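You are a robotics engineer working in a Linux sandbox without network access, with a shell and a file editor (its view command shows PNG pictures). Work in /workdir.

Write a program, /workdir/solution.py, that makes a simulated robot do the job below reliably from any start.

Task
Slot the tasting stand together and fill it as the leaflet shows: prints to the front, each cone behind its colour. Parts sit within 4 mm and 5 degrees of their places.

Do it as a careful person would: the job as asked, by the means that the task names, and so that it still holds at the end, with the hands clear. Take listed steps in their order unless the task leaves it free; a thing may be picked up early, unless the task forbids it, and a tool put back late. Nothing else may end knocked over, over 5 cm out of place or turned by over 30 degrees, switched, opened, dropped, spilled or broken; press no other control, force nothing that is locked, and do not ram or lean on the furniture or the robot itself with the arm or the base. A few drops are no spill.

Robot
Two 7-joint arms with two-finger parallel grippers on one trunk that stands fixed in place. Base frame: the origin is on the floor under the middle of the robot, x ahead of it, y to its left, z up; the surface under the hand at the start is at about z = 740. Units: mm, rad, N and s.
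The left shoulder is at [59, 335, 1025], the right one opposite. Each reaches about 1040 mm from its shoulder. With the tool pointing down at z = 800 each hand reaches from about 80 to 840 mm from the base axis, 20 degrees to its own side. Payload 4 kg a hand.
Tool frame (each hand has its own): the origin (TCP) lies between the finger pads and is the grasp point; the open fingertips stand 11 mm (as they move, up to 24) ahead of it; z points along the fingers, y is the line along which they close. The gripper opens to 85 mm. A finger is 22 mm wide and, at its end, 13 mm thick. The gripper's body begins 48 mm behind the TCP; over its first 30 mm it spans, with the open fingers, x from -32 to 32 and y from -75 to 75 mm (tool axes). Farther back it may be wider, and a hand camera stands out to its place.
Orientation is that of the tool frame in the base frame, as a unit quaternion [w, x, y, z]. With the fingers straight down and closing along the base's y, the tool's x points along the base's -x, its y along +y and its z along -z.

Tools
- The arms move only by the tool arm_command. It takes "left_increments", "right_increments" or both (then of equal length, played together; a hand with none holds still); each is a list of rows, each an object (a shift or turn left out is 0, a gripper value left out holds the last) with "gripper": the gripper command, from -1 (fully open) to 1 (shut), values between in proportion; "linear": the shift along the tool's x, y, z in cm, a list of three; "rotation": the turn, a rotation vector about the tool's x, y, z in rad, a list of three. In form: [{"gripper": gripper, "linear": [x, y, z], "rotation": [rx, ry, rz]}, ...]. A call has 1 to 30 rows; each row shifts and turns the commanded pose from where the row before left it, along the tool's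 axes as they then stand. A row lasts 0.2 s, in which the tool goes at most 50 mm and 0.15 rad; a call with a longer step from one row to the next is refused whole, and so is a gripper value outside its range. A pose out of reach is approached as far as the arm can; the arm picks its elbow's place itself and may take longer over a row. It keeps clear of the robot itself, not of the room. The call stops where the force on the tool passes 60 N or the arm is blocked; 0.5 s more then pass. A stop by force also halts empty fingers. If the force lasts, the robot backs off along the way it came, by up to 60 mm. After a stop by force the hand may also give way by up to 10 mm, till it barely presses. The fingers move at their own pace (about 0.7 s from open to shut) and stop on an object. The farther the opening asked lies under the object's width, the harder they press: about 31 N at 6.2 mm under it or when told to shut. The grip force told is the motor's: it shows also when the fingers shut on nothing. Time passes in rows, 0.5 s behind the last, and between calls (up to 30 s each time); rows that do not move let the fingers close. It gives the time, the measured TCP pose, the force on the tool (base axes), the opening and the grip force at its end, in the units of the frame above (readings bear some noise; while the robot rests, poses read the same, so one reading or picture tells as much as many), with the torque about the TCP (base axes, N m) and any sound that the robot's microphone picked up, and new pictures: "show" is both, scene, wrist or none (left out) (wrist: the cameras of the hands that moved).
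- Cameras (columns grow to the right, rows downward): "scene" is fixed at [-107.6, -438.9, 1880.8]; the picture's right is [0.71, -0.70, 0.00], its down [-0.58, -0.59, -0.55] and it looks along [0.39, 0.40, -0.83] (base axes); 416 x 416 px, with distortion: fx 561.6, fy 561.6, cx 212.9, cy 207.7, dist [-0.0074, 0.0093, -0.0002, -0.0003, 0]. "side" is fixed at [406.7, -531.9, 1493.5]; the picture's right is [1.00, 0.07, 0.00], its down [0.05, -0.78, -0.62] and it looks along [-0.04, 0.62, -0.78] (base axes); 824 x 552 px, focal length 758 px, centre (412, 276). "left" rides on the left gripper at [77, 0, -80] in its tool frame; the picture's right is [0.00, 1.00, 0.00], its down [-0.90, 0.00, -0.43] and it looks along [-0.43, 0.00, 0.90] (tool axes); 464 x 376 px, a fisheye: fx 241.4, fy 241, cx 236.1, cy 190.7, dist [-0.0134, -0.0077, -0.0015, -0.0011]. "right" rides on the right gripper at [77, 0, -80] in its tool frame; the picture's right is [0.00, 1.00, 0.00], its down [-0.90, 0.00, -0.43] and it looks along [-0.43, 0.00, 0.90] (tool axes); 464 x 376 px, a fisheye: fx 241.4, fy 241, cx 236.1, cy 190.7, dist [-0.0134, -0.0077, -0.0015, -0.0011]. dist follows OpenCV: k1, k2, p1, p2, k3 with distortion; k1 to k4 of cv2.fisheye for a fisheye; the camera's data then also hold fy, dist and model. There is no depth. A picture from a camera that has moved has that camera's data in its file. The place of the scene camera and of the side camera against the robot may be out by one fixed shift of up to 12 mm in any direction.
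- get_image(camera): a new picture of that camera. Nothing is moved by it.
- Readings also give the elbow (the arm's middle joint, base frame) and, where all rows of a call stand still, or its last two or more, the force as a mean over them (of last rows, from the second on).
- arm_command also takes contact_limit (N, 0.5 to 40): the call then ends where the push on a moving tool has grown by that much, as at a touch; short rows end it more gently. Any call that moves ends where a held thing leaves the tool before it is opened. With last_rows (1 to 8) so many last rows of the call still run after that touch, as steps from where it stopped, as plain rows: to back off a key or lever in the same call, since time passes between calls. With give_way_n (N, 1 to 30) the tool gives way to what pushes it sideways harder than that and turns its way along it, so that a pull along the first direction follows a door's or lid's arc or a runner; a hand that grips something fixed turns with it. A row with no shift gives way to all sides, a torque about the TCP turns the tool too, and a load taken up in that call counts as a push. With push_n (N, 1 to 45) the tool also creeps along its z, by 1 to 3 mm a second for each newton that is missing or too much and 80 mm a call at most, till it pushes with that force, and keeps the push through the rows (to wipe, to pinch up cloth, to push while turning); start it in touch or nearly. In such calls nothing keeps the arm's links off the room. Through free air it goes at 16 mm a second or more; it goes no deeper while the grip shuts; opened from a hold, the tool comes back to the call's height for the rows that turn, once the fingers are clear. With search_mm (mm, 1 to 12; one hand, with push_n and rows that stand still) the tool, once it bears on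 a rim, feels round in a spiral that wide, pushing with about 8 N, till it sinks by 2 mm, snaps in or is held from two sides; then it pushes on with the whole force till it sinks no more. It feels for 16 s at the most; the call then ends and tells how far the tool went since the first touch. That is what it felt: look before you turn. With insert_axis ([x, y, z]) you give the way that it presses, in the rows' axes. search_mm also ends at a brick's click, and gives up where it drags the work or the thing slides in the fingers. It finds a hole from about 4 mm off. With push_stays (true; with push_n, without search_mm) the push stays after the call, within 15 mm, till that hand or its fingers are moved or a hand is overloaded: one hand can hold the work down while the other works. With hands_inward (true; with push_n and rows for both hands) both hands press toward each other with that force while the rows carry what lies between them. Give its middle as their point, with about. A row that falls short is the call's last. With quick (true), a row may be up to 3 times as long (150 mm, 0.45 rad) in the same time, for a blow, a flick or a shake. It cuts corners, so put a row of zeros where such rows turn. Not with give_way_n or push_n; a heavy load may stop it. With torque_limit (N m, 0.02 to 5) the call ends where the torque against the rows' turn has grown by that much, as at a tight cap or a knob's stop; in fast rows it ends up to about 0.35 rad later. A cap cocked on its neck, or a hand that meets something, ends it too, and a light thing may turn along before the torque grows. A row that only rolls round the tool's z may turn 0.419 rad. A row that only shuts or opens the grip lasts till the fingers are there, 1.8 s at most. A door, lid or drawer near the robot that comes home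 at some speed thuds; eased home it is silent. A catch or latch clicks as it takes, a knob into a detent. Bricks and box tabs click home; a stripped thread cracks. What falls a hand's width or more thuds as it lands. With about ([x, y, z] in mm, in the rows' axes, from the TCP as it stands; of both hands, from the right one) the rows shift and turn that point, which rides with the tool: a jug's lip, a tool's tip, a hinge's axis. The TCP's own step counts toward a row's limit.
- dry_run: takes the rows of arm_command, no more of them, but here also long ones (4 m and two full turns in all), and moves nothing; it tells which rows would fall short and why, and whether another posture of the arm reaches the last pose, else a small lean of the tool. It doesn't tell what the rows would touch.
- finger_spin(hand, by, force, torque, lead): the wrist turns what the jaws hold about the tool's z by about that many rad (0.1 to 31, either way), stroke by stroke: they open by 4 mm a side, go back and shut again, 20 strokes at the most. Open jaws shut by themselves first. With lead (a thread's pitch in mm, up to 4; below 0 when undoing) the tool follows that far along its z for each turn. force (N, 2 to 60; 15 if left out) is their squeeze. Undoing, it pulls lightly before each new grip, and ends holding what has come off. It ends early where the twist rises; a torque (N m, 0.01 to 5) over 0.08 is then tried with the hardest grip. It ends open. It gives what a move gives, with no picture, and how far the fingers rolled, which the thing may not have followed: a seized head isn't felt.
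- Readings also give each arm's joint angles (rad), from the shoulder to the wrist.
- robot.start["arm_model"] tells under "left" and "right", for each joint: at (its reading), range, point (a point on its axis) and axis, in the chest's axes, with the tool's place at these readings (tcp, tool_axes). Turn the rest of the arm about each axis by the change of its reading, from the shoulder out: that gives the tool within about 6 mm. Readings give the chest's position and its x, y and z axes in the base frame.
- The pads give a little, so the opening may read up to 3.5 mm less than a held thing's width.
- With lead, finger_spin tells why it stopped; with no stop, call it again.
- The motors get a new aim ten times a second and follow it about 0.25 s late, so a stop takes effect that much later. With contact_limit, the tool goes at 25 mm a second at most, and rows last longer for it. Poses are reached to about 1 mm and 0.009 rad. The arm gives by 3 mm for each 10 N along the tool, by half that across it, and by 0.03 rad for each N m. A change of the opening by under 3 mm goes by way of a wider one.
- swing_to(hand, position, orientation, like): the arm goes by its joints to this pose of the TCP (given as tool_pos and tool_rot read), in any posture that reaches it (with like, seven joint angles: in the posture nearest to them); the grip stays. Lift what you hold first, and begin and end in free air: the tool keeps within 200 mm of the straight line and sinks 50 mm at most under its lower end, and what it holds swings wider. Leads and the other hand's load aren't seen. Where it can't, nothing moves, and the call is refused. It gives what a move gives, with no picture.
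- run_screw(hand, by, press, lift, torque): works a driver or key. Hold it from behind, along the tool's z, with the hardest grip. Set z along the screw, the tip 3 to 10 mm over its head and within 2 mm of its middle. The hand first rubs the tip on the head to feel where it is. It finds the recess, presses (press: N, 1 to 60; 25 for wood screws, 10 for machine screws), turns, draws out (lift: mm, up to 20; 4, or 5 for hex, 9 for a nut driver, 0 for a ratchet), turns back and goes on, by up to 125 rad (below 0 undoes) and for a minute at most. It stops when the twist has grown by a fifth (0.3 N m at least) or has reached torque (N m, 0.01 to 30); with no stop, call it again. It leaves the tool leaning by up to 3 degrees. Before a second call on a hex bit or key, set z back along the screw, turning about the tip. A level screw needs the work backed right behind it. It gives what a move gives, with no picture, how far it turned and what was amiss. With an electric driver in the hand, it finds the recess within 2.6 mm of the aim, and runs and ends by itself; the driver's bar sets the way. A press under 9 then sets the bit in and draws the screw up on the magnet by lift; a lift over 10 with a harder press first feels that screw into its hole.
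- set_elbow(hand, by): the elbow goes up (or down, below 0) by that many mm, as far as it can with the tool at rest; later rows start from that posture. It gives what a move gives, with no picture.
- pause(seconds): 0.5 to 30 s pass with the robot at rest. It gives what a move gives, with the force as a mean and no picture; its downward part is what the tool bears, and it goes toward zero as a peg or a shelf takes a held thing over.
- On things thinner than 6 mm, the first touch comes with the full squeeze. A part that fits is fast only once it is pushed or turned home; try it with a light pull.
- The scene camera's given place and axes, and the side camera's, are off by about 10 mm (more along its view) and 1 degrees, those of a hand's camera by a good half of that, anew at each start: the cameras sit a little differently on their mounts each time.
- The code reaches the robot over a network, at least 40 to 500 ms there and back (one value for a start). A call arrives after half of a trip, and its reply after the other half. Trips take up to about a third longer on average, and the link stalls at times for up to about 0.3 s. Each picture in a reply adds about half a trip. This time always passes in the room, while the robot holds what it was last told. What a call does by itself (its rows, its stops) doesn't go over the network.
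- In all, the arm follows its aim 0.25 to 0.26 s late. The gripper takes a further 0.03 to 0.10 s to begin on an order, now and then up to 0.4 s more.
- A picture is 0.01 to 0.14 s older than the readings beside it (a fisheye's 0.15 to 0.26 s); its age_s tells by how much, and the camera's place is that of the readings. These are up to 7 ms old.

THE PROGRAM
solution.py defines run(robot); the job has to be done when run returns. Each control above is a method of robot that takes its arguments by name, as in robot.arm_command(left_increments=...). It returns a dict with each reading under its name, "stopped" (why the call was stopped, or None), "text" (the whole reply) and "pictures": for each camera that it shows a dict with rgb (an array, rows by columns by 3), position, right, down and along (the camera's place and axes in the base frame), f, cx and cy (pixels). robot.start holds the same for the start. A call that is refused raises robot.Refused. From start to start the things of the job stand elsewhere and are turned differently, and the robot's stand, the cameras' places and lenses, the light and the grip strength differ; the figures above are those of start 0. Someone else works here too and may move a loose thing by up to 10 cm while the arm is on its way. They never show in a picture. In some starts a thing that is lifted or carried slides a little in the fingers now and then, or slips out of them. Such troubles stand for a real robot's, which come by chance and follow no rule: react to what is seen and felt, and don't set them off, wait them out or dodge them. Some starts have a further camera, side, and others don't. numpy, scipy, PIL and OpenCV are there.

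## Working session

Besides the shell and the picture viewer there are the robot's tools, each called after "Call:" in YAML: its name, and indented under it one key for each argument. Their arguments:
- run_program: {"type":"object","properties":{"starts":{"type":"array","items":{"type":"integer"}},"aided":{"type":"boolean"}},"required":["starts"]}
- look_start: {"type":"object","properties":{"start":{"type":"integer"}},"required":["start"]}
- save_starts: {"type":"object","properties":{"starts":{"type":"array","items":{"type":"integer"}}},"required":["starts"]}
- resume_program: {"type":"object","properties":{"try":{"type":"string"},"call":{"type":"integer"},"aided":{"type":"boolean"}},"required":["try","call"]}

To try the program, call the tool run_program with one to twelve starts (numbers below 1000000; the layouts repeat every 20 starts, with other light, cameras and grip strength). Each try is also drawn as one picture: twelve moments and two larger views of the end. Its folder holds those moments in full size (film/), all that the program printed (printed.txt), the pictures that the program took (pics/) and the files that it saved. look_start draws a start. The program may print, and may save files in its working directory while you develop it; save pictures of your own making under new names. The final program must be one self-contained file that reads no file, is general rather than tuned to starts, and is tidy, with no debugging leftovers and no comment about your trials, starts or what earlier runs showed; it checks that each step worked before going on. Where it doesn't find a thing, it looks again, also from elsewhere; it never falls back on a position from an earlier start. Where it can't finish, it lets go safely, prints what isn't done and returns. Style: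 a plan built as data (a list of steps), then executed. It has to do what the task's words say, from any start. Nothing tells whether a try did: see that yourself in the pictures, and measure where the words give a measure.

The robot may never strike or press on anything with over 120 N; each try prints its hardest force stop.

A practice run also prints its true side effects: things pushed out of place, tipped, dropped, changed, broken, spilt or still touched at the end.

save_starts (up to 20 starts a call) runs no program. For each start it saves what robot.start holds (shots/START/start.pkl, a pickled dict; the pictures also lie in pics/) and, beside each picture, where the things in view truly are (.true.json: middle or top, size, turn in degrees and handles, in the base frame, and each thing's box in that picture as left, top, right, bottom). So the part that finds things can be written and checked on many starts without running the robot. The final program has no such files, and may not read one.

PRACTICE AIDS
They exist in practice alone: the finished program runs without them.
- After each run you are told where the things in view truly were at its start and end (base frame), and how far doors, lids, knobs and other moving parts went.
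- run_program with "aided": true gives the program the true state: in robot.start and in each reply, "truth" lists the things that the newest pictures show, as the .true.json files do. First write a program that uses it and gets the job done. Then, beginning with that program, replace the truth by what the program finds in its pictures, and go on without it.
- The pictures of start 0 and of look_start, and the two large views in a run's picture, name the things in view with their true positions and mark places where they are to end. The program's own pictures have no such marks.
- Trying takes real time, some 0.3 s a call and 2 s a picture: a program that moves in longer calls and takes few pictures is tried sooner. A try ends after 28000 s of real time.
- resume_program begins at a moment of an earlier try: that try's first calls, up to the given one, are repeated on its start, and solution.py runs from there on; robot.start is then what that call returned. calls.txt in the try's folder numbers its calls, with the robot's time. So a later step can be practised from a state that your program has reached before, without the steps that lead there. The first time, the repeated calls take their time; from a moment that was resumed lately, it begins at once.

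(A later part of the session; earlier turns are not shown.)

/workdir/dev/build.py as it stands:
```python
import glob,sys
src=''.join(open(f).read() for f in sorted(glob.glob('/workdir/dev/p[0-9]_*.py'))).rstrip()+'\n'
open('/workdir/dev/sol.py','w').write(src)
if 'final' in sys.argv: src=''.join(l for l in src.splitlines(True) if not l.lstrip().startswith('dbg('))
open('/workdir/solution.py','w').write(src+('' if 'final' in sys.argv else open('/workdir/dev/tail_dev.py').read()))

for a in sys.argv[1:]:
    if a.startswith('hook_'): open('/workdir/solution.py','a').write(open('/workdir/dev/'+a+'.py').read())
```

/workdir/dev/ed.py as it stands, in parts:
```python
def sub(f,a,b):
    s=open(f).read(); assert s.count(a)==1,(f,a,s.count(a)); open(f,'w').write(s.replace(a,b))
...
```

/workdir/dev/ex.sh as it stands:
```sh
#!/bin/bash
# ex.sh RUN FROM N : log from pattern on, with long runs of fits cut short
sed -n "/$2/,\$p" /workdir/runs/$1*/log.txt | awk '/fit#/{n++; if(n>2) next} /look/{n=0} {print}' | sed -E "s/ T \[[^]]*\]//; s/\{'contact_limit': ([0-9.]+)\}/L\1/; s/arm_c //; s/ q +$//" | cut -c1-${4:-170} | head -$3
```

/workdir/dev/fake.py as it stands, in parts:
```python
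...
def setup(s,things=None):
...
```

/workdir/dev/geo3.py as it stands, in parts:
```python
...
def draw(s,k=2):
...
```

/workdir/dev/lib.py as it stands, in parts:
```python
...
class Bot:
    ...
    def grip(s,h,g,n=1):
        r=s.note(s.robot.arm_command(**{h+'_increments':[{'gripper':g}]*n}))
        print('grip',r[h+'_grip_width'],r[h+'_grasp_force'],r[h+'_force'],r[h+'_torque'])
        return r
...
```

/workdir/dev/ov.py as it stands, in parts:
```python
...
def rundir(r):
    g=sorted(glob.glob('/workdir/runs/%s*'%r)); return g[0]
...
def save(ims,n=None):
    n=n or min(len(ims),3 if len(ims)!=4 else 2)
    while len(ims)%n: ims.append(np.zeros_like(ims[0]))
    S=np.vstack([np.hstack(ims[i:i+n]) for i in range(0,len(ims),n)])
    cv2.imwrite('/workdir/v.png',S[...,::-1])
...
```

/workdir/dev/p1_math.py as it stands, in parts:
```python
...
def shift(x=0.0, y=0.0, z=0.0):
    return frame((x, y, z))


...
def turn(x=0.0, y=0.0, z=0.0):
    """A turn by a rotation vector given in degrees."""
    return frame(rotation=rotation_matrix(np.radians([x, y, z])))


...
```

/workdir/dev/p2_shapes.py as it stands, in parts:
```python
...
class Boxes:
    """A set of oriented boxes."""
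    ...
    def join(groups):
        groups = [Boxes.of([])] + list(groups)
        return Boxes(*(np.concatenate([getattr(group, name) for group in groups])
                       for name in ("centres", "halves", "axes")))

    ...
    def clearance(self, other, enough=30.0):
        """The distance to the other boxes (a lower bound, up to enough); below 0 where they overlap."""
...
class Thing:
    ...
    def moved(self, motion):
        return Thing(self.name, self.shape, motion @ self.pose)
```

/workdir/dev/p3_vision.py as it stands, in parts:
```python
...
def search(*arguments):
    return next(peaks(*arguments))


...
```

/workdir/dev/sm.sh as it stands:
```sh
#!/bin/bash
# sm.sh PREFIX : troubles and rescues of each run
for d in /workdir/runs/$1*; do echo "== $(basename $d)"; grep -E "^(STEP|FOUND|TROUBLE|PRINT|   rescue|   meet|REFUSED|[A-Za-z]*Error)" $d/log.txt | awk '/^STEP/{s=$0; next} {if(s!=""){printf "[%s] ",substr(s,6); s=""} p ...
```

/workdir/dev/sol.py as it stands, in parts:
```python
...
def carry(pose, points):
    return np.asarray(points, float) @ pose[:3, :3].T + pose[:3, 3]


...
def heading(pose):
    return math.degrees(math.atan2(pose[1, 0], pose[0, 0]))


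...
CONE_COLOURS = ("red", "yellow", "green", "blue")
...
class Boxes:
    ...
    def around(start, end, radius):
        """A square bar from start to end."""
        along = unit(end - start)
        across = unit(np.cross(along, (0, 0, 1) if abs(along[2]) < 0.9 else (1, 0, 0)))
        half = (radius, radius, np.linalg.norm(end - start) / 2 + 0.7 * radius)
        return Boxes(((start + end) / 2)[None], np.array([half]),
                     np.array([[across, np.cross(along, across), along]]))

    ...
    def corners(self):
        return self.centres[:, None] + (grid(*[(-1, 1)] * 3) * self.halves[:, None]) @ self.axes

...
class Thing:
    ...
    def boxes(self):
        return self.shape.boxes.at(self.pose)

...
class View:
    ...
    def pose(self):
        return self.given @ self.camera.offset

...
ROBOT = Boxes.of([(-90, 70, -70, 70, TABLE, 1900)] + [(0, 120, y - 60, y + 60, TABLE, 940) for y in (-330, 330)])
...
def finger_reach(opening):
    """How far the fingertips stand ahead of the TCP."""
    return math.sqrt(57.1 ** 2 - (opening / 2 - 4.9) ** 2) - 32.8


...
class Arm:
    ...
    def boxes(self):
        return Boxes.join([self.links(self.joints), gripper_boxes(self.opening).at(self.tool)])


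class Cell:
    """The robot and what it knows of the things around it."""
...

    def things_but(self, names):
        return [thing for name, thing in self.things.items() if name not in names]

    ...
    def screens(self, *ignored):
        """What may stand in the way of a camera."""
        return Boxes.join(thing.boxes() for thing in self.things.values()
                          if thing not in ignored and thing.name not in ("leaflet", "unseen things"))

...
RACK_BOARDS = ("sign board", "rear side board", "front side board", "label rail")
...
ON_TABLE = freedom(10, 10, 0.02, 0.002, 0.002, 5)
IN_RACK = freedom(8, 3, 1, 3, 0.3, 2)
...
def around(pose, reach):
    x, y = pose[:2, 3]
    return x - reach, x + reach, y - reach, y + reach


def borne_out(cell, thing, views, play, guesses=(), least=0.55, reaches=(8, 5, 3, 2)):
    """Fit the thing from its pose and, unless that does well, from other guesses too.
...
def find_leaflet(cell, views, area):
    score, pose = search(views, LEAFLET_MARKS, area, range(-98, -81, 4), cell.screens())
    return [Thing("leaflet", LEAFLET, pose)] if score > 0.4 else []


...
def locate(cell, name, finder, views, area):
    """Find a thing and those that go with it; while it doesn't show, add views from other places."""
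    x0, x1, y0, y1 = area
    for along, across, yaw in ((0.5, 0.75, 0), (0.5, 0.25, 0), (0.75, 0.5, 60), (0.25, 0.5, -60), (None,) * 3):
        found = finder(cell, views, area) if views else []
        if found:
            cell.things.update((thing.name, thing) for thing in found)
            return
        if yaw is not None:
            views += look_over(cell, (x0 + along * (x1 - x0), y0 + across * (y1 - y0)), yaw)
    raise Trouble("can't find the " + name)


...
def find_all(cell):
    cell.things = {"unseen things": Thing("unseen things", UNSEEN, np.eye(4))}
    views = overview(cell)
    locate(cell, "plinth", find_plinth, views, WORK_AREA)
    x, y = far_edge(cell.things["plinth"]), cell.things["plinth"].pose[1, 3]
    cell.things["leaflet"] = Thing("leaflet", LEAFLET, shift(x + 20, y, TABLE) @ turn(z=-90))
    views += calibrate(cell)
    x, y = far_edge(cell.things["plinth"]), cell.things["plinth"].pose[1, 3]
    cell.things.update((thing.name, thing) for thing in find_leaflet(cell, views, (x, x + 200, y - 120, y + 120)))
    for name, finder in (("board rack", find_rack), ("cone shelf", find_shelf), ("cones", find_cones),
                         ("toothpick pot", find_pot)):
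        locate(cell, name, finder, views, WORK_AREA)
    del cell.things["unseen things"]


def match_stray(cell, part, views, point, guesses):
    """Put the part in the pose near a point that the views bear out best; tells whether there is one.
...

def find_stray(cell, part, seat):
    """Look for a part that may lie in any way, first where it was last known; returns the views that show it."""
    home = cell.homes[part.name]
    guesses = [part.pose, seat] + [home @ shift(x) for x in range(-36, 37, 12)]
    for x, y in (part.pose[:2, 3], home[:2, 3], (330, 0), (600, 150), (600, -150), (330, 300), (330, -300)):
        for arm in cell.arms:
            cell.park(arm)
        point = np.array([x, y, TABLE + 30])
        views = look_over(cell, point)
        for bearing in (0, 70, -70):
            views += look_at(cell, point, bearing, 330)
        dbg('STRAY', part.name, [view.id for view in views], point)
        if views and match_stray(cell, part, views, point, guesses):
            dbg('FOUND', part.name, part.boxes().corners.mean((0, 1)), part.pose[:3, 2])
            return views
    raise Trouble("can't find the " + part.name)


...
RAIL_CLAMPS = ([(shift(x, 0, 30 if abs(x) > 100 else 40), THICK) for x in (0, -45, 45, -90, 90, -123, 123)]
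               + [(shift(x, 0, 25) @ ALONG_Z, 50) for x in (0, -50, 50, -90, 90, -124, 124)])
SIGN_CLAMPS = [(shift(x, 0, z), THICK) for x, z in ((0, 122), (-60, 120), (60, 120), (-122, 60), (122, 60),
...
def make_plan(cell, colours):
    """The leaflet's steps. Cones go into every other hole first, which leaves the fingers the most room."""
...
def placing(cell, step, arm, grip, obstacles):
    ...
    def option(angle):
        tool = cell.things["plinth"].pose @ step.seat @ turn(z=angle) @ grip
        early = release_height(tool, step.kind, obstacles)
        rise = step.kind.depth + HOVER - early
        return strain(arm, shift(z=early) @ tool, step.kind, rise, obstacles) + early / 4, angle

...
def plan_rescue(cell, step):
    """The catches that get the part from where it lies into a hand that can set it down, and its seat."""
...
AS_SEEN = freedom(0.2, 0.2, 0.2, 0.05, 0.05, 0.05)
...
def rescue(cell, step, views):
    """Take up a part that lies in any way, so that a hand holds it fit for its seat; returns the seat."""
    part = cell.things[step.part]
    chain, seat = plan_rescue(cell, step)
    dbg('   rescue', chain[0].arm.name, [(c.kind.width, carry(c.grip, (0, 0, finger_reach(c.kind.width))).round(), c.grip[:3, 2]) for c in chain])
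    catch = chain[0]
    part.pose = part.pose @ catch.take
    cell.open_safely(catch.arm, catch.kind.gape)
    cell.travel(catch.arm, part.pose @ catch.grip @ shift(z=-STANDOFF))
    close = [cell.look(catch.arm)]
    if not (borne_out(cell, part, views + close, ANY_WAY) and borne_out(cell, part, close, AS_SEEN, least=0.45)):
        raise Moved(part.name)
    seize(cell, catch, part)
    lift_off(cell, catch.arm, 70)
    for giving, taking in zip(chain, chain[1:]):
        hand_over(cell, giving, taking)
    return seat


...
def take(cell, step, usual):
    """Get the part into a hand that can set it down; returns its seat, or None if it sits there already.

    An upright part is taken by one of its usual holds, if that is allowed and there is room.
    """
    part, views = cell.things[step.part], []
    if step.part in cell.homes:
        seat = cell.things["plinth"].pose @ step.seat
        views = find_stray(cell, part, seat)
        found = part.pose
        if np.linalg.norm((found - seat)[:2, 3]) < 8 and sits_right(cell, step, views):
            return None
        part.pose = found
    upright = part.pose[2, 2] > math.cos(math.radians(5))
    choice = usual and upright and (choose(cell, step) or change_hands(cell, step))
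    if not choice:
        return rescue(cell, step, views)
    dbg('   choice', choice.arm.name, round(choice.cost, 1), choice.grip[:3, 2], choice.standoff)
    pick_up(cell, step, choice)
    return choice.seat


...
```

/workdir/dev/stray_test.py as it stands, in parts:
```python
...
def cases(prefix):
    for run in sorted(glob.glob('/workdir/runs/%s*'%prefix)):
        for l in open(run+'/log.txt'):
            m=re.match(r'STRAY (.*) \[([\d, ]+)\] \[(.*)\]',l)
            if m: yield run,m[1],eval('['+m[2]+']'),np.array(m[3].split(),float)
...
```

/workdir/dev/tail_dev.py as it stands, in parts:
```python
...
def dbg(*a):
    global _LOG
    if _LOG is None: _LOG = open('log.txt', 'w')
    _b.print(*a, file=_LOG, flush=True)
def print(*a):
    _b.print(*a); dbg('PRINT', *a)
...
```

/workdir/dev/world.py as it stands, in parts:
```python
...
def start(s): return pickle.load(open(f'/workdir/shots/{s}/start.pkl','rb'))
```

```bash
cd /workdir; dev/ex.sh 020_start2 "   rescue right" 14 170 | cut -c1-170; echo ...; dev/ex.sh 020_start2 "no room beside" 30 170; echo ...; sed -n '/STEP inspect/,$p' runs/020_start4/log.txt | grep -E "SEATED|STRAY|FOUND" | cut -c1-120
```

```text
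   rescue right [(74.5, array([59.,  9., 51.]), array([ 0.25,  0.94, -0.21])), (6.0, array([ 3.,  0., 79.]), array([ 0.26,  0.  , -0.97]))]
#61 228s r 30  [375.9, 160.1, 816.4] F [0.1, 0.6, 0.0] w 85.2 0.0 q [0.5, 1.1, -0.8, 1.2, 0.6, 1.1, 1.5] 
#62 228s r 1  [375.8, 160.4, 816.0] F [0.6, 0.1, -0.4] w 85.2 0.1
#63 229s r 2  [375.9, 160.4, 816.1] F [-0.2, -1.3, 0.0] w 85.2 0.1
look 19 right [376.1 159.3 815.9|158.6 t10.2]
  fit#80 front side board [15, 16, 17, 18, 19] [436.3 195.2 746.5|161.5 t78.7] d [-0.2 -0.1 -0.2  0.1  0.1 -0.3] 0.98/142 0.82/132 0.75/142 0.95/111 0.66/91
  fit#81 front side board [19] [436.4 195.2 746.5|161.5 t78.7] d [-0.  -0.  -0.1  0.   0.   0. ] 0.64/91
#64 232s r 5 L6 [372.6, 161.3, 791.5] F [-0.3, -0.3, 0.4] w 85.2 0.1
#65 233s r 3 L6 [372.1, 162.3, 793.9] F [-0.1, 0.7, 0.5] w 85.2 0.0
#66 236s r 15 L5 [366.6, 165.5, 759.3] F [-0.7, -0.9, -0.8] w 85.2 0.0 q [0.6, 1.1, -0.8, 1.3, 0.6, 1.0, 1.4] stopped in row 14 (right hand): touch
#67 238s r 3 L10 [366.6, 165.8, 761.7] F [-1.0, -1.9, -0.4] w 84.9 0.0
#68 240s r 5  [366.1, 168.1, 773.9] F [-5.0, -6.8, 19.6] w 42.7 31.0
#69 243s r 2  [368.0, 169.9, 782.3] F [-0.2, -0.5, 0.2] w 83.9 0.1 q  right hand out of reach, approached as far as the arm can: row 1 (row 1: the arm can't take that pos
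TROUBLE Moved("the front side board isn't where it was")
...
TROUBLE Trouble('the hand has no room beside the rear side board')
#140 471s l 11 L15 [471.3, 309.9, 936.1] F [-0.4, -0.1, -0.1] w 14.2 0.0 q [0.1, 0.4, 0.1, 1.8, -0.0, 1.0, -1.4] 
   rescue left [(24, array([ 0.,  0., 94.]), array([ 0.,  0., -1.]))]
#141 475s l 2  [471.2, 309.9, 935.9] F [-1.0, 0.5, 0.6] w 32.8 0.0
#142 478s l 14  [476.3, 314.4, 924.3] F [-0.1, 0.1, 0.3] w 32.8 0.0 q [-0.1, 0.4, -0.2, 1.8, 0.1, 1.0, -0.0] 
#143 479s l 2  [476.2, 314.4, 924.2] F [0.3, 0.6, 0.1] w 32.8 0.0
look 37 left [476.2 314.2 924.3|-7.6 t2.2]
  fit#184 rear side board [37] [468.6 311.4 746.3|81.4 t2.7] d [-4.3 -0.1  0.5  0.4 -0.7 -1. ] 0.47/59
TROUBLE Moved("the rear side board isn't where it was")
#144 481s l 2  [476.2, 314.3, 924.2] F [-0.5, -0.3, -0.5] w 85.0 0.0
#145 486s l 22  [431.8, 305.4, 1043.3] F [0.6, -0.7, 0.4] w 85.0 0.1 q [-0.6, 0.4, -0.8, 1.5, 0.2, 1.5, 2.4] 
#146 487s l 2  [431.8, 305.5, 1043.3] F [0.5, 0.0, 0.2] w 85.0 0.0
look 38 left [431.3 305.5 1043.2|-150.4 t10.2]
#147 490s l 9  [382.6, 231.5, 972.8] F [-0.4, 0.3, -0.8] w 85.0 0.1 q [0.1, 0.2, -0.7, 2.0, 0.5, 1.1, 1.2] 
#148 491s l 2  [382.7, 231.5, 972.9] F [0.2, 0.2, -0.5] w 85.0 0.1
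look 39 left [382.2 231.5 972.5|-125.2 t20.1]
#149 498s l 30  [383.0, 375.3, 974.8] F [-0.3, -0.2, -0.2] w 85.0 0.1 q [-0.3, 0.1, 0.2, 2.0, -0.4, 1.1, -1.2] 
#150 499s l 4  [383.8, 384.3, 974.0] F [-0.1, -0.2, -1.0] w 85.0 0.1
#151 500s l 2  [383.8, 384.3, 974.0] F [0.0, -0.6, 0.1] w 85.0 0.0
look 40 left [383.3 384.8 973.9|125.3 t20.0]
  search red 0.88 [514.8 330.1 740.0|-100.0 t0.0] 0.4s
  fit#185 sign board [38, 39, 40] [512.4 328.4 745.9|-98.3 t0.2] d [ 2.1 -2.  -0.1  0.2 -0.2  1.7] 0.92/106 0.89/100 0.97/102
   rescue left [(24, array([ 0.,  0., 94.]), array([ 0.,  0., -1.]))]
#152 504s l 2  [383.8, 384.3, 974.0] F [0.0, -0.7, -0.2] w 33.1 0.0
#153 509s l 21  [488.4, 345.4, 923.5] F [0.8, 0.1, -0.6] w 33.1 0.0 q [-0.1, 0.4, -0.1, 1.7, 0.1, 1.0, 0.1] 
#154 510s l 2  [488.4, 345.4, 923.7] F [0.3, 0.3, 0.2] w 33.1 0.1
look 41 left [488.2 345.4 923.7|-5.2 t2.3]
  fit#186 rear side board [41] [480.6 346.6 747.6|85.9 t0.8] d [ 0.1  1.5  1.4 -1.3  0.2  1.2] 0.35/69
TROUBLE Moved("the rear side board isn't where it was")
#155 514s l 16  [291.2, 639.9, 1090.5] F [-0.8, 0.3, -0.2] w 33.1 0.1 q [-0.7, 0.2, 0.3, 1.5, -0.0, 1.4, 0.1] 
...
   SEATED front side board True [0.01 0.28 0.26 0.39 0.01 0.09]
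   SEATED label rail True [ 0.51 -0.11  1.24 -0.28 -0.49 -0.19]
   SEATED cone shelf True [-0.72  0.22  1.32 -2.2  -0.37  0.03]
   SEATED sign board True [-0.26 -0.06  0.83  0.08 -0.27 -0.21]
   SEATED red cone True [-0.3   0.47  0.57 -0.6   0.24 -0.  ]
   SEATED green cone True [0.13 0.14 1.05 0.38 0.48 0.  ]
   SEATED yellow cone True [ 0.18 -0.27  2.24  0.34  0.11  0.  ]
   SEATED blue cone True [-0.02 -0.18  1.38 -0.15 -0.55  0.  ]
   SEATED toothpick pot True [-0.33 -0.46  4.44  0.76  2.97 -0.03]
STRAY toothpick pot [126, 127, 128, 129] [ 429.22 -133.45  770.  ]
FOUND toothpick pot [ 428.86 -136.12  776.83] [-0.02  0.01  1.  ]
   SEATED toothpick pot True [ 0.13 -0.92  1.57  1.16 -0.56 -0.  ]
```

```bash
cd /workdir; python3 - <<'EOF'
import glob,re
for r in sorted(glob.glob('runs/01[4-6]*')+glob.glob('runs/020*')):
    part=None; fresh=False; out=[]
    for l in open(r+'/log.txt'):
        if l.startswith('STEP'): part=l[5:].strip()
        if l.startswith('   choice'): fresh=True; ch=l.split()[-1]
        if l.startswith('TROUBLE'): fresh=False
        if l.startswith('   off') and fresh:
            fresh=False; v=[float(x) for x in re.search(r'\[(.*)\]',l)[1].split()]
            if abs(v[2]-22.5)>3.5 or abs(v[0])>5 or abs(v[4])>2.5: out.append('%s(so %s) x%.0f z%.0f p%.0f'%(part,ch,v[0],22.5-v[2],v[4]))
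    if out: print(r[5:],'; '.join(out))
EOF
```

```text
014_start24 toothpick pot(so 59) x1 z-5 p-3
015_start28 green cone(so 45.0) x2 z-4 p0
015_start31 toothpick pot(so 59) x0 z-3 p-3
015_start32 cone shelf(so 38.0) x-1 z-4 p0
015_start36 rear side board(so 56.0) x-1 z25 p-0; sign board(so 61) x1 z12 p-0
015_start38 label rail(so 48) x1 z14 p0
015_start39 red cone(so 45.0) x-1 z-4 p0
016_start1203 front side board(so 56.0) x-4 z5 p2; cone shelf(so 38.0) x-1 z6 p-0
016_start30 toothpick pot(so 59) x-0 z-1 p-3
016_start300011 label rail(so 48) x1 z5 p0; sign board(so 61) x-2 z-5 p1; green cone(so 45.0) x10 z-1 p-7
016_start37 toothpick pot(so 59) x2 z-3 p-4
016_start5516 front side board(so 56.0) x-2 z8 p1
016_start6667 label rail(so 48) x-1 z5 p0; yellow cone(so 33.0) x-1 z-4 p1
016_start77419 label rail(so 48) x-1 z-4 p-0
020_start4 sign board(so 61) x2 z-4 p0; toothpick pot(so 56) x3 z-0 p-3
020_start5 green cone(so 48.0) x-2 z-4 p1
020_start7 front side board(so 56.0) x1 z4 p-0
```

```bash
cd /workdir/dev; export OMP_NUM_THREADS=1; cat > /tmp/e7.py <<'EOF'
import sys; sys.path.insert(0,'/workdir/dev')
from ed import *
f='/workdir/dev/p4_arm.py'
sub(f,'''    def things_but(''','''    def learn(self, found):
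        """Take in things that were found, or their new places."""
        for thing in found:
            self.things.setdefault(thing.name, thing).pose = thing.pose

    def things_but(''')
f='/workdir/dev/p5_survey.py'
sub(f,'cell.things.update((thing.name, thing) for thing in found)','cell.learn(found)')
sub(f,'cell.things.update((thing.name, thing) for thing in find_leaflet(cell, views, (x, x + 200, y - 120, y + 120)))','cell.learn(find_leaflet(cell, views, (x, x + 200, y - 120, y + 120)))')
sub(f,'''def find_stray(cell, part, seat):''','''def follow_shoved(cell, views):
    """See where the rack and the shelf are now, which a falling part may have shoved."""
    for name, play, finder in (("sign board", IN_RACK, find_rack), ("cone shelf", ON_TABLE, find_shelf)):
        thing = cell.things[name]
        if name not in cell.homes and not borne_out(cell, thing, views, play, least=0.65):
            cell.learn(finder(cell, views, around(thing.pose, 50)))


def find_stray(cell, part, seat):''')
sub(f,'home = cell.homes[part.name]','home = cell.homes.get(part.name, part.pose)')
sub(f,'''        if views and match_stray(''','''        follow_shoved(cell, views)
        if views and match_stray(''')
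f='/workdir/dev/p6_job.py'
sub(f,'+ early / 4, angle','+ (early / 10) ** 2, angle')
sub(f,'''(0, -50, 50, -90, 90, -124, 124)''','''(0, -50, 50, -90, 90, -122, 122, -131, 131)''')
f='/workdir/dev/p7_hands.py'
sub(f,'borne_out(cell, part, close, AS_SEEN, least=0.45)','borne_out(cell, part, close, AS_SEEN, least=0.3)')
sub(f,'return rescue(cell, step, views)','return rescue(cell, step, views or find_stray(cell, part, part.pose))')
EOF
python3 /tmp/e7.py; python3 build.py; sed -n '/^def search/,/^def ground/p' sol.py | head -5; cat > shove_test.py <<'EOF'
from stray2 import *
from world import start
run=rundir('020_start3'); name='label rail'
_,_,ids,pt=[c for c in cases('020_start3') if c[1]==name][0]
c0,part,vs=setup(run,name,ids)
cell=Cell(types.SimpleNamespace(start=start(3))); cell.things=c0.things; cell.homes={k:0 for k in (name,'front side board','rear side board')}
print(cell.things['cone shelf'].pose[:3,3],heading(cell.things['cone shelf'].pose)); follow_shoved(cell,vs); print(cell.things['cone shelf'].pose[:3,3],heading(cell.things['cone shelf'].pose))
print(match_stray(cell,part,vs,pt,[]),part.boxes().corners.mean((0,1)),part.pose[:3,2])
step={s.part:s for s in make_plan(cell,CONE_COLOURS)}[name]
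chain,seat=plan_rescue(cell,step); print([(c.kind.width,carry(c.grip,(0,0,finger_reach(c.kind.width))).round(),c.grip[:3,2]) for c in chain])
save([draw(v,[(part,(0,255,255)),(cell.things['cone shelf'],(255,0,0))],cell.screens(part),size=450,pad=35) for v in vs[:3]])
EOF
python3 shove_test.py
```

```text
def search(*arguments):
    return next(peaks(*arguments))


def ground_map(views, paint, xs, ys, height, others):
[428.02 227.21 754.  ] 93.36962994511003
[416.18 222.87 754.  ] 108.33965493000959
True [483.03 247.77 748.37] [-0.99 -0.14 -0.02]
[(50, array([-122.,   -6.,   25.]), array([ 0., -1.,  0.])), (6.0, array([ 0.,  0., 21.]), array([ 0.,  0., -1.]))]
```

View /workdir/v.png

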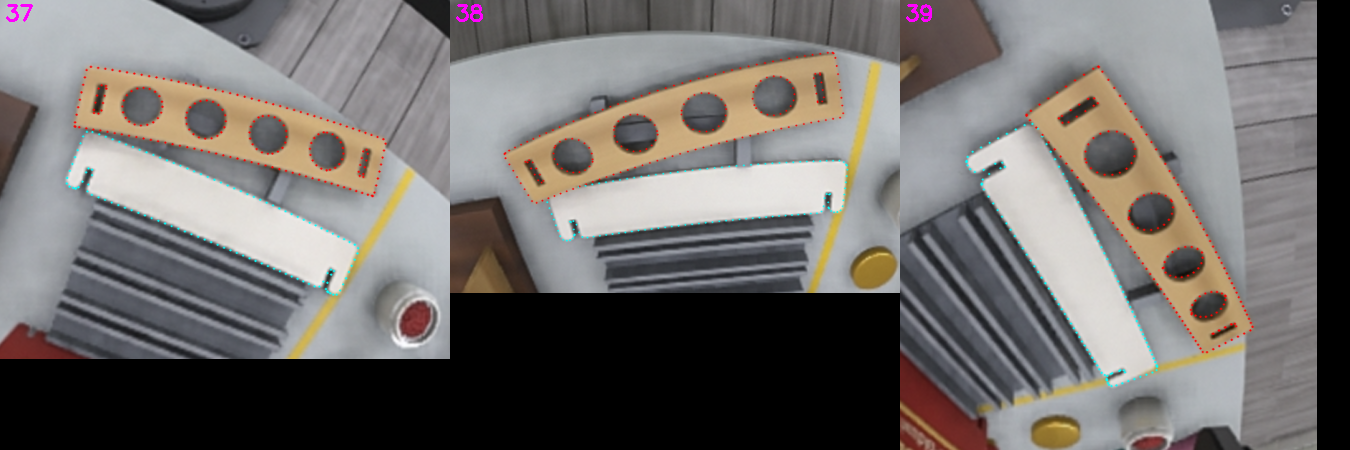

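```bash
cd /workdir/dev; cat > hook_move.py <<'EOF'

# ==== practice only: displace beliefs, as a stand-in for someone moving things
import random as _random
_MR = _random.Random()
_perform = perform
_DONE = set()
def _displace(cell, names):
    names = [n for n in names if n in cell.things]; c = cell.things[names[0]].pose[:3, 3]
    rest = Boxes.join([ROBOT] + [t.boxes() for k, t in cell.things.items() if k not in names])
    for _ in range(200):
        a, d = _MR.uniform(0, 6.283), _MR.uniform(30, 100)
        m = shift(*c) @ shift(d * math.cos(a), d * math.sin(a)) @ turn(z=_MR.uniform(-12, 12)) @ shift(*-c)
        b = Boxes.join(cell.things[n].moved(m).boxes() for n in names)
        if b.clearance(rest) > 15 and b.corners[..., 0].min() > 200 and abs(b.corners[..., 1]).max() < 480:
            for n in names: cell.things[n].pose = m @ cell.things[n].pose
            dbg('PRINT moved', names[0], round(d)); return
def perform(cell, step):
    if not _DONE:
        _MR.seed(repr(cell.robot.start['right_tool_pos'])); _DONE.add(0)
        cell._when = {'plinth': _MR.choice(['front side board', 'front side board', 'label rail', 'red cone']), 'rack': _MR.choice(RACK_BOARDS), 'carrier': _MR.choice(CONE_COLOURS) + ' cone'}
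    if step.part not in _DONE:
        _DONE.add(step.part); w = cell._when
        if w['plinth'] == step.part: _displace(cell, ['plinth', *cell.placed])
        if w['rack'] == step.part: _displace(cell, ['rack'] + [n for n in RACK_BOARDS if n not in cell.homes])
        if w['carrier'] == step.part: _displace(cell, ['carrier'] + [c + ' cone' for c in CONE_COLOURS if c + ' cone' not in cell.homes])
        if step.part == 'cone shelf': _displace(cell, ['cone shelf', 'shelf rest'])
        if step.part == 'toothpick pot': _displace(cell, ['toothpick pot'])
    _perform(cell, step)
EOF
python3 build.py hook_move
```

```text
(no output)
```

Call:
run_program:
  starts: [0,11,16,18]

```text
start 0: the program ran to its end; ended at 1478 s after 488 calls; force stops 0; side effects: none; picture: runs/021_start0/film.png
truly, at the start (base frame, mm): stand plinth middle [402.0, -9.0, 752.0], turned -92.0 degrees; side board middle [446.0, 304.0, 795.0], turned -75.0 degrees; side board middle [487.0, 315.0, 795.0], turned -75.0 degrees; label rail middle [406.0, 293.0, 771.0], turned -75.0 degrees; sign board middle [528.0, 326.0, 813.0], turned -75.0 degrees; cone shelf middle [260.0, 316.0, 757.0], turned -86.0 degrees; red sample cone middle [451.0, -218.0, 806.0], turned -83.0 degrees; yellow sample cone middle [300.0, -237.0, 806.0], turned -83.0 degrees; green sample cone middle [526.0, -209.0, 806.0], turned -83.0 degrees; blue sample cone middle [375.0, -227.0, 806.0], turned -83.0 degrees; toothpick pot middle [529.0, -5.0, 769.0], turned -116.0 degrees; cone carrier middle [413.0, -223.0, 782.0], turned -83.0 degrees; board rest middle [467.0, 310.0, 752.0], turned -75.0 degrees; leaflet middle [697.0, -14.0, 873.0], turned -92.0 degrees; shelf rest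 middle [260.0, 316.0, 747.0], turned -86.0 degrees; cover knob middle [506.0, 500.0, 753.0], turned 90.0 degrees
truly, at the end (base frame, mm): stand plinth middle [402.0, -7.0, 752.0], turned -92.0 degrees; side board middle [418.0, -123.0, 798.0], turned -2.0 degrees; side board middle [423.0, 107.0, 798.0], turned -2.0 degrees; label rail middle [371.0, -6.0, 824.0], turned -91.0 degrees; sign board middle [471.0, -9.0, 866.0], turned -91.0 degrees; cone shelf middle [421.0, -7.0, 842.0], turned -91.0 degrees; red sample cone middle [423.0, 72.0, 826.0], turned -46.0 degrees; yellow sample cone middle [422.0, 19.0, 826.0], turned 73.0 degrees; green sample cone middle [420.0, -34.0, 826.0], turned 14.0 degrees; blue sample cone middle [419.0, -87.0, 826.0], turned -2.0 degrees; toothpick pot middle [334.0, -75.0, 777.0], turned 48.0 degrees; press arm middle [466.0, -595.0, 827.0], turned -90.0 degrees; pink snack pot middle [280.0, 610.0, 765.0], turned -88.0 degrees; cloth cover middle [466.0, -610.0, 798.0], turned -90.0 degrees; teal snack pot middle [393.0, 610.0, 765.0], turned -94.0 degrees; red scrap tray middle [289.0, -725.0, 751.0], turned -90.0 degrees
The stand is built and filled.

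start 11: the program ran to its end; ended at 1290 s after 349 calls; force stops 0; side effects: none; picture: runs/021_start11/film.png
truly, at the start (base frame, mm): stand plinth middle [414.0, -80.0, 752.0], turned 146.0 degrees; side board middle [437.0, 246.0, 795.0], turned -100.0 degrees; side board middle [478.0, 239.0, 795.0], turned -100.0 degrees; label rail middle [395.0, 253.0, 771.0], turned -100.0 degrees; sign board middle [520.0, 232.0, 813.0], turned -100.0 degrees; cone shelf middle [271.0, 249.0, 757.0], turned -86.0 degrees; red sample cone middle [439.0, -285.0, 806.0], turned -90.0 degrees; yellow sample cone middle [287.0, -285.0, 806.0], turned -90.0 degrees; green sample cone middle [515.0, -285.0, 806.0], turned -90.0 degrees; blue sample cone middle [363.0, -285.0, 806.0], turned -90.0 degrees; toothpick pot middle [399.0, -414.0, 769.0], turned -33.0 degrees; cone carrier middle [401.0, -285.0, 782.0], turned -90.0 degrees; thumb nut middle [466.0, -544.0, 803.0], turned -90.0 degrees; leaflet middle [695.0, -70.0, 873.0], turned -90.0 degrees; press arm middle [466.0, -645.0, 827.0], turned -90.0 degrees; burnt heating bar middle [286.0, -495.0, 756.0], turned -90.0 degrees
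truly, at the end (base frame, mm): stand plinth middle [414.0, -79.0, 752.0], turned 146.0 degrees; side board middle [500.0, -159.0, 798.0], turned -124.0 degrees; side board middle [309.0, -30.0, 798.0], turned -124.0 degrees; label rail middle [432.0, -53.0, 824.0], turned 146.0 degrees; sign board middle [312.0, -167.0, 759.0], turned 164.0 degrees; cone shelf middle [405.0, -94.0, 842.0], turned -34.0 degrees; red sample cone middle [440.0, -285.0, 806.0], turned -90.0 degrees; yellow sample cone middle [287.0, -285.0, 806.0], turned -90.0 degrees; green sample cone middle [515.0, -285.0, 806.0], turned -90.0 degrees; blue sample cone middle [363.0, -285.0, 806.0], turned -90.0 degrees; toothpick pot middle [399.0, -414.0, 769.0], turned -33.0 degrees; press arm middle [466.0, -645.0, 827.0], turned -90.0 degrees; red snack pot middle [280.0, 673.0, 765.0], turned -87.0 degrees; cloth cover middle [466.0, -660.0, 798.0], turned -90.0 degrees; pink snack pot middle [280.0, 560.0, 765.0], turned -88.0 degrees; thumb nut middle [466.0, -544.0, 803.0], turned -90.0 degrees
Stopped: no hand can take the sign board to its place.
Not in place: sign board, red cone, green cone, yellow cone, blue cone, toothpick pot.

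start 16: the program ran to its end; ended at 1379 s after 480 calls; force stops 0; side effects: none; picture: runs/021_start16/film.png
truly, at the start (base frame, mm): stand plinth middle [594.0, -20.0, 752.0], turned -32.0 degrees; side board middle [613.0, 311.0, 795.0], turned -81.0 degrees; side board middle [654.0, 318.0, 795.0], turned -81.0 degrees; label rail middle [571.0, 304.0, 771.0], turned -81.0 degrees; sign board middle [696.0, 325.0, 813.0], turned -81.0 degrees; cone shelf middle [473.0, 292.0, 757.0], turned -89.0 degrees; red sample cone middle [625.0, -245.0, 806.0], turned -90.0 degrees; yellow sample cone middle [473.0, -245.0, 806.0], turned -90.0 degrees; green sample cone middle [701.0, -245.0, 806.0], turned -90.0 degrees; blue sample cone middle [549.0, -245.0, 806.0], turned -90.0 degrees; toothpick pot middle [445.0, -342.0, 769.0], turned -176.0 degrees; cone carrier middle [587.0, -245.0, 782.0], turned -90.0 degrees; pink snack pot middle [480.0, 610.0, 765.0], turned -88.0 degrees; seed jar middle [521.0, 500.0, 763.0], turned -90.0 degrees; burnt heating bar middle [486.0, -445.0, 756.0], turned -90.0 degrees; red snack pot middle [480.0, 723.0, 765.0], turned -87.0 degrees
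truly, at the end (base frame, mm): stand plinth middle [593.0, -20.0, 752.0], turned -31.0 degrees; side board middle [701.0, -64.0, 798.0], turned -121.0 degrees; side board middle [505.0, 56.0, 798.0], turned 58.0 degrees; label rail middle [577.0, -47.0, 824.0], turned -31.0 degrees; sign board middle [629.0, 38.0, 866.0], turned -31.0 degrees; cone shelf middle [603.0, -4.0, 842.0], turned -31.0 degrees; red sample cone middle [535.0, 38.0, 826.0], turned 14.0 degrees; yellow sample cone middle [580.0, 10.0, 826.0], turned 87.0 degrees; green sample cone middle [626.0, -18.0, 826.0], turned -1.0 degrees; blue sample cone middle [672.0, -42.0, 826.0], turned -8.0 degrees; toothpick pot middle [618.0, -113.0, 777.0], turned 167.0 degrees; pink snack pot middle [480.0, 610.0, 765.0], turned -88.0 degrees; red snack pot middle [480.0, 723.0, 765.0], turned -87.0 degrees; red scrap tray middle [489.0, -725.0, 751.0], turned -90.0 degrees; seed jar middle [521.0, 500.0, 763.0], turned -90.0 degrees; blue snack pot middle [480.0, 834.0, 765.0], turned -94.0 degrees
The stand is built and filled.

start 18: the program ran to its end; ended at 1425 s after 509 calls; force stops 0; side effects: none; picture: runs/021_start18/film.png
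truly, at the start (base frame, mm): stand plinth middle [458.0, 31.0, 752.0], turned 81.0 degrees; side board middle [456.0, 350.0, 795.0], turned -98.0 degrees; side board middle [498.0, 344.0, 795.0], turned -98.0 degrees; label rail middle [415.0, 356.0, 771.0], turned -98.0 degrees; sign board middle [540.0, 338.0, 813.0], turned -98.0 degrees; cone shelf middle [296.0, 331.0, 757.0], turned -105.0 degrees; red sample cone middle [411.0, -200.0, 806.0], turned -94.0 degrees; yellow sample cone middle [259.0, -189.0, 806.0], turned -94.0 degrees; green sample cone middle [486.0, -205.0, 806.0], turned -94.0 degrees; blue sample cone middle [335.0, -195.0, 806.0], turned -94.0 degrees; toothpick pot middle [240.0, 34.0, 769.0], turned 78.0 degrees; board rest middle [477.0, 347.0, 752.0], turned -98.0 degrees; cone carrier middle [373.0, -197.0, 782.0], turned -94.0 degrees; leaflet middle [694.0, -3.0, 873.0], turned -90.0 degrees; shelf rest middle [296.0, 331.0, 747.0], turned -105.0 degrees; cover knob middle [506.0, 550.0, 753.0], turned 90.0 degrees
truly, at the end (base frame, mm): stand plinth middle [457.0, 30.0, 752.0], turned 82.0 degrees; side board middle [422.0, -81.0, 798.0], turned 172.0 degrees; side board middle [455.0, 147.0, 798.0], turned 172.0 degrees; label rail middle [488.0, 26.0, 824.0], turned 82.0 degrees; sign board middle [389.0, 40.0, 866.0], turned 82.0 degrees; cone shelf middle [439.0, 33.0, 842.0], turned -98.0 degrees; red sample cone middle [427.0, -46.0, 826.0], turned -98.0 degrees; yellow sample cone middle [435.0, 7.0, 826.0], turned -98.0 degrees; green sample cone middle [443.0, 60.0, 826.0], turned -98.0 degrees; blue sample cone middle [451.0, 112.0, 826.0], turned -67.0 degrees; toothpick pot middle [533.0, 90.0, 777.0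], turned -155.0 degrees; press arm middle [466.0, -545.0, 827.0], turned -90.0 degrees; seed jar middle [321.0, 550.0, 763.0], turned -90.0 degrees; red scrap tray middle [289.0, -675.0, 751.0], turned -90.0 degrees; cloth cover middle [466.0, -560.0, 798.0], turned -90.0 degrees; jar lid middle [421.0, 550.0, 746.0], turned 90.0 degrees
The stand is built and filled.
```

```bash
cd /workdir; dev/sm.sh 021 100 | sed -E 's/array\(//g; s/\.,/,/g; s/, +/,/g; s/isn.t where it was//g' | cut -c1-700; sed -n '/STEP sign/,/slipped/p' runs/021_start11/log.txt | grep -v -E "^look|fit#" | sed -E "s/ T \[[^]]*\]//; s/\{'contact_limit': ([0-9.]+)\}/L\1/; s/arm_c //" | tail -14 | cut -c1-220
```

```text
== 021_start0

[front side board] PRINT moved plinth 74 | PRINT moved rack 55 | Moved("the front side board ") | Moved("the plinth ") | F [445.62 307.32 809.28] [-0. 0. 1.]
[cone shelf] PRINT moved cone shelf 63 | Moved("the cone shelf ")
[red cone] PRINT moved carrier 96 | Moved("the red cone ")
[toothpick pot] PRINT moved toothpick pot 47 | Moved("the toothpick pot ")
[inspect] PRINT The stand is built and filled.
== 021_start11

[front side board] PRINT moved plinth 31 | Moved("the plinth ")
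[label rail] PRINT moved rack 67 | Moved("the label rail ") | LOST | F [432.24 244.46 767.1 ] [0.97 -0.23 -0.07] |  rescue left [(50,[122,20,25.]),[-0,1,-0.])),(6.0,[0,0,21.]),arra |  meet 6.0 5.7 |  meet 4.4 2.5
[cone shelf] PRINT moved cone shelf 35 | Moved("the cone shelf ")
[sign board] LOST | F [310.13 -172.32 759.21] [-0.27 -0.94 -0.19] | Trouble('no hand can take the sign board to its place') | F [310.08 -172.36 758.86] [-0.27 -0.94 -0.19] | Trouble('no hand can take the sign board to its place') | F [310.01 -172.48 758.91] [-0.27 -0.94 -0.19] | Trouble('no hand can take the sign board to its place') | F [310.07 -172.39 758.87] [-0.27 -0.94 -0.19] | Trouble('no hand can take the sign board to its place') | F [310.23 -172.47 758.68] [-0.27 -0.94 -0.19] | Trouble('no hand can take the sign board to its place') | F [310.05 -172.5 758.81] [-0.27 -0.94 -0.19] | Trouble('no hand can take the sign board to its place') | F [310.2 -172.42 758.88] [-0.27 -0.94 -0.19] 
== 021_start16

[label rail] PRINT moved plinth 32 | Moved("the plinth ")
[cone shelf] PRINT moved cone shelf 55 | Moved("the cone shelf ")
[sign board] PRINT moved rack 35 | Trouble("the sign board doesn't sit right") | F [609.45 50.63 869.34] [0.24 -0.15 0.96] |  rescue left [(6.0,[5,-0,103.]),[0.26,-0. ,-0.97]))]
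[blue cone] PRINT moved carrier 31 | Moved("the blue cone ") | Trouble("can't find the blue cone") | Moved("the blue cone ") | F [548.6 -246.16 833.49] [0.01 -0. 1. ] |  rescue right [(46.0,[-5,0,77.]),[-0.26,0. ,-0.97]))]
[toothpick pot] PRINT moved toothpick pot 52 | Moved("the toothpick pot ")
[inspect] PRINT The stand is built and filled.
== 021_start18

[label rail] PRINT moved plinth 45 | PRINT moved rack 50 | Moved("the label rail ") | Moved("the plinth ") | F [413.5 356.05 775.18] [-0.02 0. 1. ]
[cone shelf] PRINT moved cone shelf 38 | Moved("the cone shelf ")
[yellow cone] PRINT moved carrier 99 | Moved("the yellow cone ")
[toothpick pot] PRINT moved toothpick pot 41 | Moved("the toothpick pot ")
[inspect] PRINT The stand is built and filled.
STEP sign board
   choice left 0.6 [ 0.  0. -1.] 61
#245 721s l 2  [500.7, -3.5, 1000.2] F [-0.5, 0.1, 0.1] w 24.3 0.0 q  
#246 724s l 12  [515.5, 232.7, 928.5] F [0.0, -1.2, -0.4] w 24.3 0.1 q [0.2, 0.5, -0.0, 1.6, 0.0, 1.0, -1.6] 
#247 725s l 2  [515.5, 232.6, 928.2] F [0.0, -0.4, -0.3] w 24.3 0.0 q  
#248 727s l 3 L6 [514.0, 232.5, 925.7] F [0.3, 0.3, -0.9] w 24.3 0.1 q  
#249 728s l 5 L6 [514.1, 231.3, 906.8] F [-0.4, -0.1, 0.7] w 24.3 0.1 q  
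#250 732s l 16 L5 [514.1, 231.3, 863.7] F [0.2, -0.4, -0.4] w 24.3 0.0 q [0.2, 0.6, -0.0, 1.7, 0.0, 0.9, -1.6] 
#251 734s l 6  [514.6, 231.1, 866.1] F [0.9, -1.0, 0.6] w 5.9 40.0 q  
#252 738s l 14 L12 [514.7, 231.0, 911.7] F [-1.3, -0.3, -0.9] w 5.9 40.0 q [0.2, 0.5, -0.0, 1.6, 0.0, 1.0, -1.6] 
#253 748s r 28  [290.4, -640.8, 1087.3] F [0.4, -0.7, 0.4] w 61.9 0.0 q [-1.7, 0.3, -1.0, 1.5, 0.3, 1.5, -0.2] 
#254 751s swing r 0  [290.7, -640.5, 1087.1] F [-0.2, -0.1, -0.4] w 61.9 0.1 q [-0.9, 0.2, 0.0, 1.5, -0.0, 1.4, 0.1] 
#255 756s l 23  [375.2, -132.6, 1043.9] F [-0.2, -0.9, -2.2] w 0.0 31.0 q [0.7, 0.7, -0.5, 1.0, 0.3, 1.5, -0.6] stopped in row 21 (left hand): the held thing left the tool; the commanded pose is now the measured one
TROUBLE Trouble('the sign board slipped out of the hand')
```

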